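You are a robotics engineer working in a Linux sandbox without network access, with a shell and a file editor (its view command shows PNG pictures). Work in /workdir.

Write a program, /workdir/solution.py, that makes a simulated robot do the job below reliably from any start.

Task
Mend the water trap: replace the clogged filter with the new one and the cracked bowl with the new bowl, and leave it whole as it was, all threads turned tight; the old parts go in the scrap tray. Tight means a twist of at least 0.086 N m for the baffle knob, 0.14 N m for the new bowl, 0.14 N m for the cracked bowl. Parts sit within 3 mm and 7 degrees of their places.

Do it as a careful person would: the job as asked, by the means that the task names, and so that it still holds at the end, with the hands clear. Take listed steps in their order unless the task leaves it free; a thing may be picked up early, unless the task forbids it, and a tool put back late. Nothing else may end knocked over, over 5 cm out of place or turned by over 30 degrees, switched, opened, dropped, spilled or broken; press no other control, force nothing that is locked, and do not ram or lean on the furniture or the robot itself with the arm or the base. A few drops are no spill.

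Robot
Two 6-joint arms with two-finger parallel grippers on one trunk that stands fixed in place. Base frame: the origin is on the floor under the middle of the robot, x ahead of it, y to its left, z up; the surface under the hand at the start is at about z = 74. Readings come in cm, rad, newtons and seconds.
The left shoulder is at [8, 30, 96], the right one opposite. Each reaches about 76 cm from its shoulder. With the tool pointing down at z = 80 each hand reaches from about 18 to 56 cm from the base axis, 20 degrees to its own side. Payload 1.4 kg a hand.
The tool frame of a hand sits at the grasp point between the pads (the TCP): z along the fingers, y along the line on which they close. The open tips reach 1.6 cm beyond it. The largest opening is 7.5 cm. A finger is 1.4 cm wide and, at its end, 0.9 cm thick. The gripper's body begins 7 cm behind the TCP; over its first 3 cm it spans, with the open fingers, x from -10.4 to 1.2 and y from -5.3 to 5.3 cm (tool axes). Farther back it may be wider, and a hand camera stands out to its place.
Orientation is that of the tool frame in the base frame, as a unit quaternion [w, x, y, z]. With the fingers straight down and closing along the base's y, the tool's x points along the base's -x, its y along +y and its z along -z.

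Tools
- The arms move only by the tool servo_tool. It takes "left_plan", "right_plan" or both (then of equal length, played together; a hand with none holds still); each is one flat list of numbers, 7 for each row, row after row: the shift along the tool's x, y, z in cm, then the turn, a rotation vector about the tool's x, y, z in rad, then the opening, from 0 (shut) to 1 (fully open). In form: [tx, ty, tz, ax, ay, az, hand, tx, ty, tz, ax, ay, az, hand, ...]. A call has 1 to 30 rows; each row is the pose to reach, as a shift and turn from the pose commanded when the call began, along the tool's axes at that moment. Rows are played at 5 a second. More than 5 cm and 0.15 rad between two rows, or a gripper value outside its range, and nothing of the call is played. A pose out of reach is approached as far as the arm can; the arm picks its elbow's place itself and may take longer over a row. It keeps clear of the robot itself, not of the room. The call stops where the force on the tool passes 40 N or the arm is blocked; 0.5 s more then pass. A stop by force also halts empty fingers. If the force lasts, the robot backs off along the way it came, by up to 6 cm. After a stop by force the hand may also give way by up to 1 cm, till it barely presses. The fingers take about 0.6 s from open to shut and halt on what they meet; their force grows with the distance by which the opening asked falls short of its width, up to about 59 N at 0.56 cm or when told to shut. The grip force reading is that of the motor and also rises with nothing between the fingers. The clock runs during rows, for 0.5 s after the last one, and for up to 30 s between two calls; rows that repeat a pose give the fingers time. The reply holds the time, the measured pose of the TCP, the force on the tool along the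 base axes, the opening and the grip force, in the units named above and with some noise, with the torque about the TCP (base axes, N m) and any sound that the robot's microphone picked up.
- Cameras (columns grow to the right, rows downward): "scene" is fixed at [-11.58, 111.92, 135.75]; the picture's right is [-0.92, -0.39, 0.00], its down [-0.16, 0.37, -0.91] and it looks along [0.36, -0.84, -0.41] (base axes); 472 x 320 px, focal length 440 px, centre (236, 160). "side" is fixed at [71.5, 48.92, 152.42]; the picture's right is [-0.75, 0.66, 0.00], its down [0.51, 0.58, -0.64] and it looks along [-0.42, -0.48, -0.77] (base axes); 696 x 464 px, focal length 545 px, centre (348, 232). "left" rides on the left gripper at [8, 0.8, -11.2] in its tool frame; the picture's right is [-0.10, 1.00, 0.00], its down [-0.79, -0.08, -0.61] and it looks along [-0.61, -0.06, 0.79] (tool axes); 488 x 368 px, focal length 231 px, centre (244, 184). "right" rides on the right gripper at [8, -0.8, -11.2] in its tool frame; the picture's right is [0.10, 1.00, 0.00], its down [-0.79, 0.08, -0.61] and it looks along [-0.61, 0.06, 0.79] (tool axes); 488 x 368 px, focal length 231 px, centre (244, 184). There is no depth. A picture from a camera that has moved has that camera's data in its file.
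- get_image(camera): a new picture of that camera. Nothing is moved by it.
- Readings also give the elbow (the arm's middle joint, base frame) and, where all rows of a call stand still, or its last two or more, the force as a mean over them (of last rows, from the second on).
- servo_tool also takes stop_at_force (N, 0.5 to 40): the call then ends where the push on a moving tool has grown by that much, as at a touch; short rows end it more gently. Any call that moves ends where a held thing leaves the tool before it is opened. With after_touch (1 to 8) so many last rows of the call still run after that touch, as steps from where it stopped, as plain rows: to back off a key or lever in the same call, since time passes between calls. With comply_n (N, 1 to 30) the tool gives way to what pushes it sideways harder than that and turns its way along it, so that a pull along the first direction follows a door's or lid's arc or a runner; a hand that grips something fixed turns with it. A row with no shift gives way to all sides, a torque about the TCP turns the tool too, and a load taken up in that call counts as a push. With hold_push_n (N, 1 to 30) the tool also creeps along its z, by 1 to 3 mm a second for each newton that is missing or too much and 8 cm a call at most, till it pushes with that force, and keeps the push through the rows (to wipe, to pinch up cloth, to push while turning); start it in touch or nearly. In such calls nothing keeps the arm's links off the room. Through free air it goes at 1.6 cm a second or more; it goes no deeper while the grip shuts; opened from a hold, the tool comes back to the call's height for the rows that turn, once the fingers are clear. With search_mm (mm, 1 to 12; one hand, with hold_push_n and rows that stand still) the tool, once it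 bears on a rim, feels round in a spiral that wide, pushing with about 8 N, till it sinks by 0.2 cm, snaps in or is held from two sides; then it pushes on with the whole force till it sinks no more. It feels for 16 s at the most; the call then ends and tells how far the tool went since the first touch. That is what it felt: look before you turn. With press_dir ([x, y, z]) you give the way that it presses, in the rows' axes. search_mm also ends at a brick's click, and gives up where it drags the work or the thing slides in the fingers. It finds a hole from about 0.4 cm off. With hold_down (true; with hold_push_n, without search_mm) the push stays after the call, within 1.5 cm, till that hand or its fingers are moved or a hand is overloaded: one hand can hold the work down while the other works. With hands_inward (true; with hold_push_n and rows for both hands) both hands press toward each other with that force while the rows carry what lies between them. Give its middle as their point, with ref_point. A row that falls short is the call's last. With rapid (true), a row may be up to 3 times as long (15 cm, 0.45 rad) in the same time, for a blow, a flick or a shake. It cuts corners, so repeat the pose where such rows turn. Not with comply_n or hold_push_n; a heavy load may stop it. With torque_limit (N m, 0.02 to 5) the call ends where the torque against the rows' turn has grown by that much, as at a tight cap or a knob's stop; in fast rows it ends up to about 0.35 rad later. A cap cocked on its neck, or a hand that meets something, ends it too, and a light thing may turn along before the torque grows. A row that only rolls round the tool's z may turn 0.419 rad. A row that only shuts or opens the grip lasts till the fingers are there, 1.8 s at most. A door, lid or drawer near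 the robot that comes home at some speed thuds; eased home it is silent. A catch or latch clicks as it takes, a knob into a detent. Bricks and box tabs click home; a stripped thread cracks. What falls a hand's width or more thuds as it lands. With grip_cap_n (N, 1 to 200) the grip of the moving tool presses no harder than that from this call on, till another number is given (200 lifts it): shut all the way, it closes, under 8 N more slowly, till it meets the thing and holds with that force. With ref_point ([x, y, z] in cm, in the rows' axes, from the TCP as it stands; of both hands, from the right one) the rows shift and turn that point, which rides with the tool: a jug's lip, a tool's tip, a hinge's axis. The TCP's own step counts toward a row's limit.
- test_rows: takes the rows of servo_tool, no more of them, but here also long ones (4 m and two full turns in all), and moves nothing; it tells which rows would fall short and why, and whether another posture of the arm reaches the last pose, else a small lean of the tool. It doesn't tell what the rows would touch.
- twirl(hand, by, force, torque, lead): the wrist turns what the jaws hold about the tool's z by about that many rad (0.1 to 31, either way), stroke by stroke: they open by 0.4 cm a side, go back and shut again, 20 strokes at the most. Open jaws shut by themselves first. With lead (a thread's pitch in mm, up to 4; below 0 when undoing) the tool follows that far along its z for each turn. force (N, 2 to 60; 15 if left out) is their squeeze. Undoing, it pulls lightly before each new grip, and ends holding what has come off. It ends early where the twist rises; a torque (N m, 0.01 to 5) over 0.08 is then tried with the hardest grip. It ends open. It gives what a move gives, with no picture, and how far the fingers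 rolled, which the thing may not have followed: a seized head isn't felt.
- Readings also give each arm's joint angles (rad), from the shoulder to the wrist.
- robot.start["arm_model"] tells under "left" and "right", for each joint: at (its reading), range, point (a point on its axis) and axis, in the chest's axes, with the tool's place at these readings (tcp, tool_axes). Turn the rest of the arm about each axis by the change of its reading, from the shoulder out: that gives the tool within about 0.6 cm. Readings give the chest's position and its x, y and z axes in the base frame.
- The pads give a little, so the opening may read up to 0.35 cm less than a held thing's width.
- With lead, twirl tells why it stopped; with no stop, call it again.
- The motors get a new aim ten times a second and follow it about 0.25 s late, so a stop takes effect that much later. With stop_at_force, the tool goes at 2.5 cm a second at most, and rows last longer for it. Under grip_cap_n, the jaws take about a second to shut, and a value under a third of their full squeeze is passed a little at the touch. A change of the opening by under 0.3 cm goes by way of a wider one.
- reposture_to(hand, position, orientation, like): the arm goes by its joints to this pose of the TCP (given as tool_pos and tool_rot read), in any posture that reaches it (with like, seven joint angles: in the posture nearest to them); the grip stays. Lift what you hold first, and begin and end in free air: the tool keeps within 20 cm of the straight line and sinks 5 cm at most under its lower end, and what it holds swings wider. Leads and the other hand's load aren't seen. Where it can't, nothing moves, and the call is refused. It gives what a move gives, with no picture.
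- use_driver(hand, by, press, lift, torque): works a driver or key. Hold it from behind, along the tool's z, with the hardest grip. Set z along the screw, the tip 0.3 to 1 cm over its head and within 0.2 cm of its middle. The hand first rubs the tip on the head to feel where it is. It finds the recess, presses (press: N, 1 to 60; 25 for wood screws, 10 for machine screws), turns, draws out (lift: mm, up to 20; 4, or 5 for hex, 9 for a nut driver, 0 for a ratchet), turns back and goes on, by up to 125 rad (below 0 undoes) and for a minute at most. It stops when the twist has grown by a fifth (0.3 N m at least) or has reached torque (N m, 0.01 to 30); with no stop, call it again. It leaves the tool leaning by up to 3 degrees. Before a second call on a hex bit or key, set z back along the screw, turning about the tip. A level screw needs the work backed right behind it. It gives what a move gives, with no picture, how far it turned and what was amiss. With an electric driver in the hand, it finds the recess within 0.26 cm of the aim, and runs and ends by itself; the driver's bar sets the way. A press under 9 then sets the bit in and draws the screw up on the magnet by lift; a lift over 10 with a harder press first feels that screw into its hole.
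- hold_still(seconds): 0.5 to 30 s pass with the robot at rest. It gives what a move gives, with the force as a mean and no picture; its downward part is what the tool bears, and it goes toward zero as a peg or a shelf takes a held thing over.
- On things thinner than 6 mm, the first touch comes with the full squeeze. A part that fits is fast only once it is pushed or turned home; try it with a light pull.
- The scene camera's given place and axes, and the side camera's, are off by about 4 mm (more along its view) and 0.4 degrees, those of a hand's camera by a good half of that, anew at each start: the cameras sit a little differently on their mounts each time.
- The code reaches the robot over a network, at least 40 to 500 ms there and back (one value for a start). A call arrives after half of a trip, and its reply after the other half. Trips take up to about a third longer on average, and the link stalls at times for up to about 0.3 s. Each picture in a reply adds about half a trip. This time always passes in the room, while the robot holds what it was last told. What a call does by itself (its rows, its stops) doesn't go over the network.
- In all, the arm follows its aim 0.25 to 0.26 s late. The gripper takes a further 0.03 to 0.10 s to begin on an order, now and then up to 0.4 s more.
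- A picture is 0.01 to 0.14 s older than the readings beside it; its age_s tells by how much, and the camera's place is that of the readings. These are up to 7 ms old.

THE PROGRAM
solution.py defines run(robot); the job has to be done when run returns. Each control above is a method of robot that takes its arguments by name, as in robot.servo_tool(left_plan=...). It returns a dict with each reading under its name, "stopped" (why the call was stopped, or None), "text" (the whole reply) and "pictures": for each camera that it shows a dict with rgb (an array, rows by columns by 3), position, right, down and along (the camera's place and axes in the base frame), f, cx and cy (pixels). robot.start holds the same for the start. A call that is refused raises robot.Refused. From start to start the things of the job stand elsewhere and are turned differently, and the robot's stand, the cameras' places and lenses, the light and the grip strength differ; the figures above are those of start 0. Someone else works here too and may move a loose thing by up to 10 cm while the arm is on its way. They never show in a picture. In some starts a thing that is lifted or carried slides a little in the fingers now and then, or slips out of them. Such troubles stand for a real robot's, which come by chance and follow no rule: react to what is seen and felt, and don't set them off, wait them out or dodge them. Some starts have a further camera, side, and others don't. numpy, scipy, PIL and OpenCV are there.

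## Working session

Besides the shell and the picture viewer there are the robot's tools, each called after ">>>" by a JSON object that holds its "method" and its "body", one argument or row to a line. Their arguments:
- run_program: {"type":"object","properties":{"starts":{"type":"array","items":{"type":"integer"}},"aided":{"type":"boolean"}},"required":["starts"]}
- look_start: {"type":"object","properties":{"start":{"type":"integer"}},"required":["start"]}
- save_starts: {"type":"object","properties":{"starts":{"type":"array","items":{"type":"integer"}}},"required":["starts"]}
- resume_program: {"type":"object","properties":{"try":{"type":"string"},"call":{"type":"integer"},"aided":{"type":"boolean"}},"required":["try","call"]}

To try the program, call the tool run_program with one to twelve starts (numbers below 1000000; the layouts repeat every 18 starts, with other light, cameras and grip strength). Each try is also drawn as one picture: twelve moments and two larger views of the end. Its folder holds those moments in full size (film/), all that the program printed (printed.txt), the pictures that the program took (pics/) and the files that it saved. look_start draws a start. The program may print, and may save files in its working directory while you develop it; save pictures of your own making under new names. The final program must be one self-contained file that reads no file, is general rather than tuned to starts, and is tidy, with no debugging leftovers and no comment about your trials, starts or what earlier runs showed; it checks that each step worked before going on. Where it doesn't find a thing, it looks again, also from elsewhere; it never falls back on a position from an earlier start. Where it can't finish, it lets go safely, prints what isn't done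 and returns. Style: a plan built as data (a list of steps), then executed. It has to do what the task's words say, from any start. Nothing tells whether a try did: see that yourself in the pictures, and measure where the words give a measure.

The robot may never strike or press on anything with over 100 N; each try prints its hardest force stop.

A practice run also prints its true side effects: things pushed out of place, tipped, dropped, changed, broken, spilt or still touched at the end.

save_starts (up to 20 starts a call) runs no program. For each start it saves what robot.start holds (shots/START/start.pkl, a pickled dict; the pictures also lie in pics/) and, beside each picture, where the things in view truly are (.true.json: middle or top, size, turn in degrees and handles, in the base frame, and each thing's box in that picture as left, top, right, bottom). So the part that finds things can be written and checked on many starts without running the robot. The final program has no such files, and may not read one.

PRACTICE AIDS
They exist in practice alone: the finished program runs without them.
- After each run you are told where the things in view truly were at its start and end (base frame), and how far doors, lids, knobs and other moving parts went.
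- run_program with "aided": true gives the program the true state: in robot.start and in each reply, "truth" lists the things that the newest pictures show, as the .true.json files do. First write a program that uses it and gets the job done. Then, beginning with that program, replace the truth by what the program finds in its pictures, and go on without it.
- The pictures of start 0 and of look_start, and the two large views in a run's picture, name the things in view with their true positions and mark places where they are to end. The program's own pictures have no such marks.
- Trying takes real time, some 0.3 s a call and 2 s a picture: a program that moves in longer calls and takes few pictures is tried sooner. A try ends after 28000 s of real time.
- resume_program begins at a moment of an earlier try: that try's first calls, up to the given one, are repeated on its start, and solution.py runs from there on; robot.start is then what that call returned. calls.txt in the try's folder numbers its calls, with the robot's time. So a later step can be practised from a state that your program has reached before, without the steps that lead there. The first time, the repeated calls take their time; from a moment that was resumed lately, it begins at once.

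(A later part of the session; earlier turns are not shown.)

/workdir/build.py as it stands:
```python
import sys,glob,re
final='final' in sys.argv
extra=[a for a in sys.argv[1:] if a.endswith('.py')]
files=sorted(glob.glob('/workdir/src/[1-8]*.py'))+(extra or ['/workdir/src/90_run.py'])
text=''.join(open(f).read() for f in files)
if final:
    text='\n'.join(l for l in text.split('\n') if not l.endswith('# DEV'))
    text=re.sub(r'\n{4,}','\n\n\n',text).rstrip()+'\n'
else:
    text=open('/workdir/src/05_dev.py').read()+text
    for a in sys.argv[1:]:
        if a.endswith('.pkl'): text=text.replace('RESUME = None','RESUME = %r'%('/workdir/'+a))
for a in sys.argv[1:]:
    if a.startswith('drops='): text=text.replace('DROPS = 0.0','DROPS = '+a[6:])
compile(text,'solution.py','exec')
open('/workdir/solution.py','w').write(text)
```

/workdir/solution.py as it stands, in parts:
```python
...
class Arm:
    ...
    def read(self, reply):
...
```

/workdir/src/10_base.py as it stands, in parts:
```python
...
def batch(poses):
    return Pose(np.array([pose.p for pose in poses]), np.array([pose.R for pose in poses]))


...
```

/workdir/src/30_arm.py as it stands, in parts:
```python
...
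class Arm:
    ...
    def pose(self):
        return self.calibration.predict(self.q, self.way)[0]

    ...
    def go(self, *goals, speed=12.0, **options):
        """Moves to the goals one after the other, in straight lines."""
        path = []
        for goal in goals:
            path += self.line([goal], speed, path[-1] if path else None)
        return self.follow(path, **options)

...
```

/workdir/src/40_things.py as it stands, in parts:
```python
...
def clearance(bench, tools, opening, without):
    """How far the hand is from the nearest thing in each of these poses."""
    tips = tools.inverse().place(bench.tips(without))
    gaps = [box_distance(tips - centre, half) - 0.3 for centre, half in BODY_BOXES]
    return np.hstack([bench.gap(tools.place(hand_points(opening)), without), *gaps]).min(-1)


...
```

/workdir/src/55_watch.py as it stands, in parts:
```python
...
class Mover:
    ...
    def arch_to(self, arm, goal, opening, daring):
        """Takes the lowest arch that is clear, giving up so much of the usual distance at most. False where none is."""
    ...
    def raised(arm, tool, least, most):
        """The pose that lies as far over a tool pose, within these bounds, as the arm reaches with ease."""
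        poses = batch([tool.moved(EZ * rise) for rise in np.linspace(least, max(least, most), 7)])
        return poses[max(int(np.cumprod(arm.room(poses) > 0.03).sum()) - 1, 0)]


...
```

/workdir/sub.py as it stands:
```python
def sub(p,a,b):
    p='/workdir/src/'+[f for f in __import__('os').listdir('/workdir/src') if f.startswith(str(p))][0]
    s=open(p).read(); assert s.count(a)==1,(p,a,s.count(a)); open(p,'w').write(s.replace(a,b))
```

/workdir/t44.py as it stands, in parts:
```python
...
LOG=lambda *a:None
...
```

View /workdir/view/full.png

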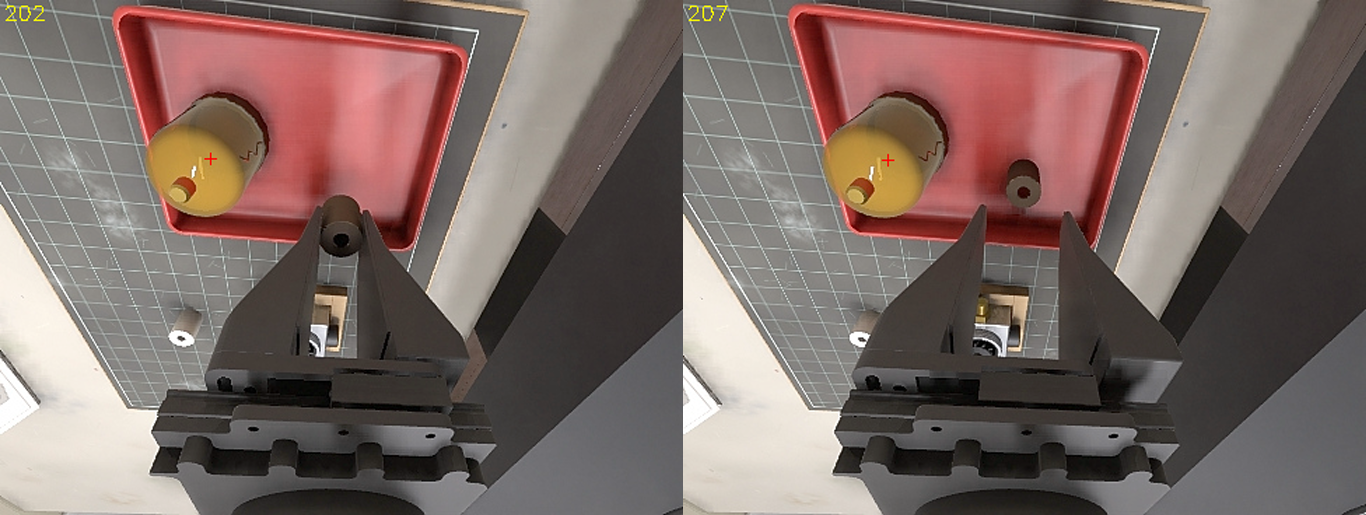

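```bash
cd /workdir && python3 - <<'E'
from sub import sub
sub(55, '''        if not any(self.arch_to(arm, goal, opening, 0.3) for _ in range(2)):''', '''        if clearance(self.bench, batch([arm.pose]), max(arm.width, opening or 0.0), None)[0] < 1.0:
            LOG('CRAMPED', arm.pose.p)  # DEV
            arm.go(self.raised(arm, arm.pose, 0.0, 3.0), speed=7.0)
        if not any(self.arch_to(arm, goal, opening, 0.3) for _ in range(2)):''')
sub(30, "            if astray: LOG(", "            if astray and not self.stopped: LOG(")
sub(40, '(0.55, 2.4), "red"), 0.42,', '(0.55, 2.4), "red"), 0.48,')
E
cat t44.py | head -30; time python3 t44.py 042,038 2>&1 | tail -15; sed -n 66,84p runs/042_start204/log.txt | grep -v '^fix' | cut -c1-170
```

```text
# how often the true place of a part is among the proposals / is found, from the first views of runs
exec(open('t28.py').read().replace("__name__=='__main__'","False"))
import os,time
LOG=lambda *a:None
res={}
for run in sorted(r for r in os.listdir('runs') if r[:3] in sys.argv[1].split(',')):
    st=sorted(glob.glob(f'runs/{run}/state_1_*.pkl'))
    if not st: continue
    job=load(st[0]); b=job.bench; V=[]
    with open(f'runs/{run}/views.pkl','rb') as f:
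        while True:
            d=pickle.load(f)
            if d['tag']!=0: break
            V.append(d)
    arms={a.name:a for a in job.arms}; S=[]
    for d in V:
        v=view_of(d); sh=arms[d['hand']].calibration.board-d['board']; v.pose=v.pose.moved(-sh); v.tool=v.tool.moved(-sh)
        S.append(job.sight(arms[d['hand']],v))
    out=[]
    for name in ('new filter','new bowl'):
        part=b.parts[name]; true=part.pose; part.pose=None; n=hit=0; rank=[]
        for s in S:
            if s.shown(part,true)>0.8 and norm(s.view.pose.p-true.p)<36:
                n+=1; P=list(s.proposals(part,False)); k=[i for i,(p,sc) in enumerate(P) if norm(p.p-true.p)<0.5]
                hit+=bool(k)
        t=time.time(); v,p=best_place(S,part); t=time.time()-t
        others=[round(float(x[0]),2) for x in best_place.all if norm(x[2].p-true.p)>1]
        out.append('%s %d/%d vote %.2f err %.2f other %s %.1fs'%(name,hit,n,v,norm(p.p-true.p) if p else 9,max(others,default=None),t)); part.pose=true
    print(run,' | '.join(out),flush=True)
038_start107 new filter 5/5 vote 1.48 err 0.04 other None 3.0s | new bowl 6/6 vote 1.49 err 0.05 other None 3.8s
038_start110 new filter 1/1 vote 0.71 err 0.04 other -0.41 3.2s | new bowl 5/5 vote 1.39 err 0.04 other None 3.4s
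038_start128 new filter 1/1 vote 0.48 err 0.07 other -0.5 2.6s | new bowl 5/5 vote 1.41 err 0.05 other None 4.2s
038_start146 new filter 1/1 vote 0.58 err 0.07 other -0.5 3.0s | new bowl 5/5 vote 1.66 err 0.04 other None 3.8s
042_start202 new filter 7/7 vote 2.06 err 0.02 other None 2.9s | new bowl 1/1 vote 0.61 err 0.02 other -1.09 4.3s
042_start203 new filter 2/2 vote 0.65 err 0.09 other -0.6 4.7s | new bowl 4/5 vote 1.21 err 0.06 other -0.43 5.8s
042_start204 new filter 5/5 vote 1.60 err 0.05 other None 3.6s | new bowl 0/5 vote 0.70 err 0.20 other -0.48 26.5s
042_start206 new filter 2/2 vote 0.76 err 0.03 other -0.3 2.7s | new bowl 6/6 vote 1.18 err 0.04 other None 3.2s
042_start207 new filter 7/7 vote 2.05 err 0.01 other None 2.6s | new bowl 5/5 vote 1.42 err 0.02 other None 3.2s
042_start213 new filter 7/7 vote 2.10 err 0.02 other None 3.3s | new bowl 6/7 vote 1.67 err 0.07 other None 3.6s
042_start222 new filter 5/5 vote 1.65 err 0.05 other None 2.8s | new bowl 0/5 vote 0.66 err 0.11 other -0.32 24.1s
   head 221 [0.  0.  0.7] risen 0.068 still 0.312 rise [ 0.01 -0.02  0.69] E[ 0.5   0.   -0.65] t1
   stroke w 4.04 rolled 4.06 [-0.07 -0.01 -0.01] lag 9 [0.0, -0.06, -0.03]
   head 212 [0. 0. 0.] risen 0.178 still 0.062 rise [ 0.01 -0.07  0.83] E[0.5  0.   0.05] t0
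   in hand cracked bowl q 0.60 of 0.62 shift 0.25 err E[0.08 0.08 0.22] t1 w 4.03
SLID? cracked bowl sunk 0.62 tipped 0.64 (array([ 0.  , -0.08, -0.28,  0.  , -0.  , -0.  ]), 'E[ 0.06 -0.   -0.07] t1')
===== 2 put the cracked bowl in the scrap tray
SAVED 2 at call 88 t=267 cpu 77
travel left [ -9.28 -11.34  10.68] yaw -0.8 lift 2 short 0.00
   in hand cracked bowl q 0.59 of 0.62 shift 0.44 err E[ 0.02 -0.1   0.5 ] t12 w 4.03
SLID? cracked bowl sunk 0.59 tipped 0.60 (array([-0.12,  0.13, -0.48,  0.02,  0.02, -0.  ]), 'E[-0.03 -0.04  0.05] t12')
   confirm scrap tray q 0.87 shown 0.76 (array([ 0.02,  0.13, -0.04]), 'E[-0.03 -0.06 -0.04] t0')
spot new filter 0.00 None None
spot new bowl 0.00 None None
travel left [ -9.41 -11.49  11.13] yaw -0.5 lift 1 short 0.00
real	2m30.488s
user	2m28.955s
sys	0m1.382s
```

```bash
cd /workdir && cat > t52.py <<'E'
import ast, re, collections
src = open('solution.py').read(); tree = ast.parse(src)
words = collections.Counter(re.findall(r'[A-Za-z_]\w*', src))
defs = set()
for node in ast.walk(tree):
    if isinstance(node, (ast.FunctionDef, ast.ClassDef)): defs.add(node.name)
    if isinstance(node, ast.Name) and isinstance(node.ctx, ast.Store): defs.add(node.id)
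    if isinstance(node, ast.Attribute) and isinstance(node.ctx, ast.Store): defs.add(node.attr)
    if isinstance(node, ast.alias): defs.add(node.asname or node.name)
print('used once:', sorted(d for d in defs if words[d] == 1))
loads = {n.attr for n in ast.walk(tree) if isinstance(n, ast.Attribute) and isinstance(n.ctx, ast.Load)}
print('attr never read:', sorted({n.attr for n in ast.walk(tree) if isinstance(n, ast.Attribute) and isinstance(n.ctx, ast.Store)} - loads))
top = {n.name for n in tree.body if isinstance(n, (ast.FunctionDef, ast.ClassDef))}
for fn in ast.walk(tree):
    if isinstance(fn, ast.FunctionDef):
        st = {n.id for n in ast.walk(fn) if isinstance(n, ast.Name) and isinstance(n.ctx, ast.Store)} | {a.arg for a in fn.args.args}
        ld = {n.id for n in ast.walk(fn) if isinstance(n, ast.Name) and isinstance(n.ctx, ast.Load)}
        if st - ld - {'_', 'self'}: print('unused in', fn.name, st - ld - {'_', 'self'})
        if st & top: print('shadows in', fn.name, st & top)
print('lines', src.count('\n'), 'longest', sorted(map(len, src.split('\n')))[-12:], sum(len(l) > 120 for l in src.split('\n')))
print([w for w in ('LOG', 'DEV', 'KEEP', 'ERR', 'Tap', 'open', 'pickle', 'truth') if words[w]])
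E
python3 build.py final && python3 t52.py; grep -n '#' solution.py | grep -v '# ------' | cut -c1-160
```

```text
used once: ['__matmul__']
attr never read: ['back']
shadows in fit_mount {'along'}
shadows in lock {'turned'}
shadows in refine {'along'}
shadows in play {'grip'}
shadows in stroke_range {'run'}
lines 2321 longest [129, 129, 129, 130, 130, 130, 130, 131, 131, 132, 132, 132] 45
['open']
149:# Outline of the open fingers in the left hand's tool frame, each line from the tip back, with the
150:# side on which the background lies. The right hand is the mirror image.
1090:# Leans are against the part's axis; the larger ones serve for parts that lie or stand on their heads.
1093:# Slices through a finger from the tip back: z, how far it reaches along -x, and its thickness.
1210:# How well a pixel has a shade, from the logarithms of its lightness, red and blue against the mat's.
1224:# The light comes from above, so a part that lies shows white where it was pale, and pale where it was white.
1638:        found.pose = found.pose.moved(-ray * nearer * ramp(ray[2], 0.6, 0.35))  # a flat view tells little of the distance
```

```bash
cd /workdir && awk 'length > 120 && !/# DEV$/ {print FILENAME":"FNR": "$0}' src/[1-9]*.py | sed 's/src\///; s/_[a-z]*\.py//'
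```

```text
20:60:         return image[(np.clip(uv[..., 1].astype(int), 0, rows - 1), np.clip(uv[..., 0].astype(int), 0, cols - 1), *layer)]
30:49:         """How far the nearest joint is from its end, the arm from a stretch, or the hand from the trunk (rad; 1 cm counts 0.04)."""
30:291:             self.aim, self.unsure = rest if self.stopped else np.clip(self.aim, middle - slack, middle + slack), np.ones(6)
30:329:         self.stiff = np.clip(self.stiff + 0.6 * np.clip(short, -0.004, 0.004) * (np.abs(change) > 0.0012), -0.006, 0.008)
30:343:         return self.play([middle + joint * (np.sign(change) * slack[1] + change * (k + 1) / count) for k in range(count)])
30:377:                 camera, covariance, count = grid.refine(camera.moved(-np.r_[squares * GRID_PITCH, 0.0]), not self.anchored)
40:51: HEAD_RINGS = ((0.0, 4.0), (2.6, 4.0), (3.0, 2.8), (3.0, 1.8), (4.0, 1.8), (4.0, 1.0), (4.2, 1.0), (4.2, 0.3), (STUD_TOP, 0.3))
40:100:             Part("new filter", filter_shape("pale", "white"), 0.55, [("white", 2.4, -0.4), ("white", 1.5, 0.9)], FILTER),
40:108:         return self.tray.pose is not None and bool(np.all(np.abs(self.tray.pose.local(point)[:2]) < TRAY_HALF[:2] - margin))
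40:112:         return pose is not None and self.head.pose is not None and norm((pose.p - self.trap)[:2]) < 0.8 and pose.p[2] > 2.5
40:190:     """A way to go for a part: the jaws wider than it by spare, so far from other things, and at most so much higher than usual."""
40:267:         merit[k] -= 2 * (1 - sight_of(arm, bench, part, pose.place(EZ * part.shape.height / 2), tools[k].moved(EZ * height)))
40:282:     drop = np.clip(0.13 - bench.floor_gap(tools.place(hand_points(kind.width + 1.6))).min(-1), 0.0, 1.5 if held else 0.1)
50:15:     "clear": lambda light, red, blue: ramp(light, -1.0, -0.6) * ramp(blue - red, -0.12, 0.03) * ramp(blue - red, 0.5, 0.3),
50:20: SHADES_LYING = np.searchsorted(SHADE_NAMES, [{"white": "pale", "pale": "white"}.get(name, name) for name in SHADE_NAMES])
50:31:     rows = [np.outer(np.arange(-round(reach / step), round(reach / step) + 1) * step, way) for way, reach, step in spans]
50:73:         between = (np.abs(hand[..., 1]) < view.opening / 2 + 0.15) & (hand[..., 2] > -5.0) & (np.abs(hand[..., 0]) < 4.0)
50:89:         edges = Outline(points, normals, whole.inward, shades if abs(pose.axis[2]) > 0.6 else SHADES_LYING[shades], whole.borders)
50:133:             filled = [cv2.morphologyEx(image, cv2.MORPH_CLOSE, np.ones((int(3 * s) | 1,) * 2, np.uint8)) for s in scales]
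50:137:             blobs = [cv2.blur(image, (int(1.6 * s) | 1,) * 2) - cv2.blur(image, (int(3.6 * s) | 1,) * 2) for s in scales]
50:139:         blobs *= (TABLE_SPAN[0] < places[..., 0]) & (places[..., 0] < TABLE_SPAN[1]) & (size > 0.8 * scales[0]) & view.shows(uv)
50:164:         return match([self], part, [pose], around(reach, 0.14), STANDING if part.kind and abs(pose.axis[2]) > 0.7 else LYING)
55:11: HEAD_TOP = np.array([[r * np.cos(a), r * np.sin(a), 2.9] for r in np.arange(2.0, 2.8, 0.15) for a in np.arange(0, 6.28, 0.07)])
55:59:             self.arch_to(arm, hand_pose(MID_AIR * [1, arm.side, 1] - arm.calibration.board, -0.4 * arm.side), opening, 1.5)
55:73:             short = min(gap.min() - min(gap[0] - 0.15, gap[-1] - 0.15, 2.3), 25 * (room.min() - min(room[0], 0.02, room[-1])) + 0.1)
55:130:             sights = [sight for arm in sorted(self.arms, key=lambda arm: arm.parked) for sight in self.survey(arm, shift, swivel)]
55:154:             offsets = np.vstack([np.zeros(3), *(unit(at_height(arm.shoulder - point, 0.0)) * d for d in (-8, -4, 4, 8, 14))])
55:157:             merit = ease_of(arm, self.bench, tools, FULL_OPENING, 0.0, margin=1.0) - 0.25 * np.linalg.norm(offsets, axis=1)
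55:198:         found.pose = found.pose.moved(-ray * nearer * ramp(ray[2], 0.6, 0.35))  # a flat view tells little of the distance
55:219:         found = match(sights, part, [along(at_height(bench.trap, (low + high) / 2))], shifts, MOUNTED if kind else STANDING)
55:260:         tips = [tool @ Pose(PINCH - R @ PINCH, R) @ held.inside for R in (turn(EY * a) for a in np.arange(-4, 5) * 0.13)]
55:281:         misfit = np.abs(after.view.sample(after.sharp, after.view.pixels(points[clear] + shifts[:, None])) - patch).mean((1, 2))
60:44:         spots = np.array([[x, y, TRAY_FLOOR] for x in np.linspace(-1, 1, 5) * half[0] for y in np.linspace(-0.5, 0.5, 3) * half[1]])
60:54:         """The arm and the grip that serve best to move a part to one of the sites, if their merit beats best, and that merit."""
60:75:         """Where to take a part next, to the sites or else by way of the board, and how to grip it. None where no grip fits."""
60:84:                 choice, best = self.choose(part, manner, [(site, cost + extra) for site, cost in goal(part)], *liked, best)
60:120:         """Pinches a lying part by its ends and draws it away from what is beside it. False where there is no room to."""
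60:124:         yaws = np.arctan2(part.pose.axis[1], part.pose.axis[0]) + np.add.outer([np.pi / 2, -np.pi / 2], [0.0, 0.25, -0.25]).ravel()
60:127:         tools = tools.moved(EZ * np.clip(0.22 - bench.floor_gap(tools.place(hand_points(opening))).min(-1), 0.0, 0.6)[:, None])
60:132:         gaps = np.array([bench.gap(points + share * shifts[:, None] + EZ * 0.3, part).min(-1) for share in (0.0, 0.3, 0.6, 1.0)])
60:234:             options = [(site, cost, *placings(arm, self.bench, part, site, self.held.inside, True)) for site, cost in sites(part)]
60:235:             site, _, tool, merit = max(options, key=lambda option: option[3] - option[1], default=(None, 0, None, -np.inf))
70:91:         self.find([part for part in (bench.parts["cracked bowl"], bench.tray, bench.parts["new bowl"], bench.parts["new filter"])
70:120:         tool = tools[(ease_of(arm, self.bench, tools, kind.width + 1.8, kind.rise, part) - 0.2 * np.abs(yaws - yaws[4])).argmax()]
70:217:             self.glide_to(arm, Pose(at_height(self.bench.trap, kind.loose + max(above - 0.9, 0.0)) - R @ foot, R), speed=3.0)
```

```bash
cd /workdir && ls && wc -l src/*.py && awk 'length>120 && !/# DEV$/ {print FILENAME":"FNR": "length}' src/[1-9]*.py | wc -l && ls runs | tail -5
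```

```text
A.pkl
build.py
cal1.py
cal2.py
cal3.py
cal4.py
data.py
dev.py
exp
fing.py
fing2.py
fr.pkl
fr1.py
fr2.py
fr3.py
lg.sh
lib.py
mont.py
old
pics
runs
shots
solution.py
src
start0
sub.py
t1.py
t10.py
t11.py
t12.py
t13.py
t2.py
t20.py
t21.py
t22.py
t23.py
t24.py
t25.py
t26.py
t27.py
t28.py
t29.py
t3.py
t30.py
t31.py
t32.py
t33.py
t34.py
t35.py
t36.py
t37.py
t38.py
t39.py
t4.py
t40.py
t41.py
t42.py
t43.py
t44.py
t45.py
t46.py
t47.py
t48.py
t49.py
t5.py
t50.py
t51.py
t52.py
t6.py
t7.py
t8.py
t9.py
t_anchor.py
tr.py
view
    56 src/05_dev.py
   145 src/10_base.py
   250 src/20_view.py
   395 src/30_arm.py
   136 src/35_shapes.py
   286 src/40_things.py
   245 src/50_sight.py
   283 src/55_watch.py
   278 src/60_job.py
   275 src/70_trap.py
    63 src/90_run.py
  2412 total
45
042_start204
042_start206
042_start207
042_start213
042_start222
```

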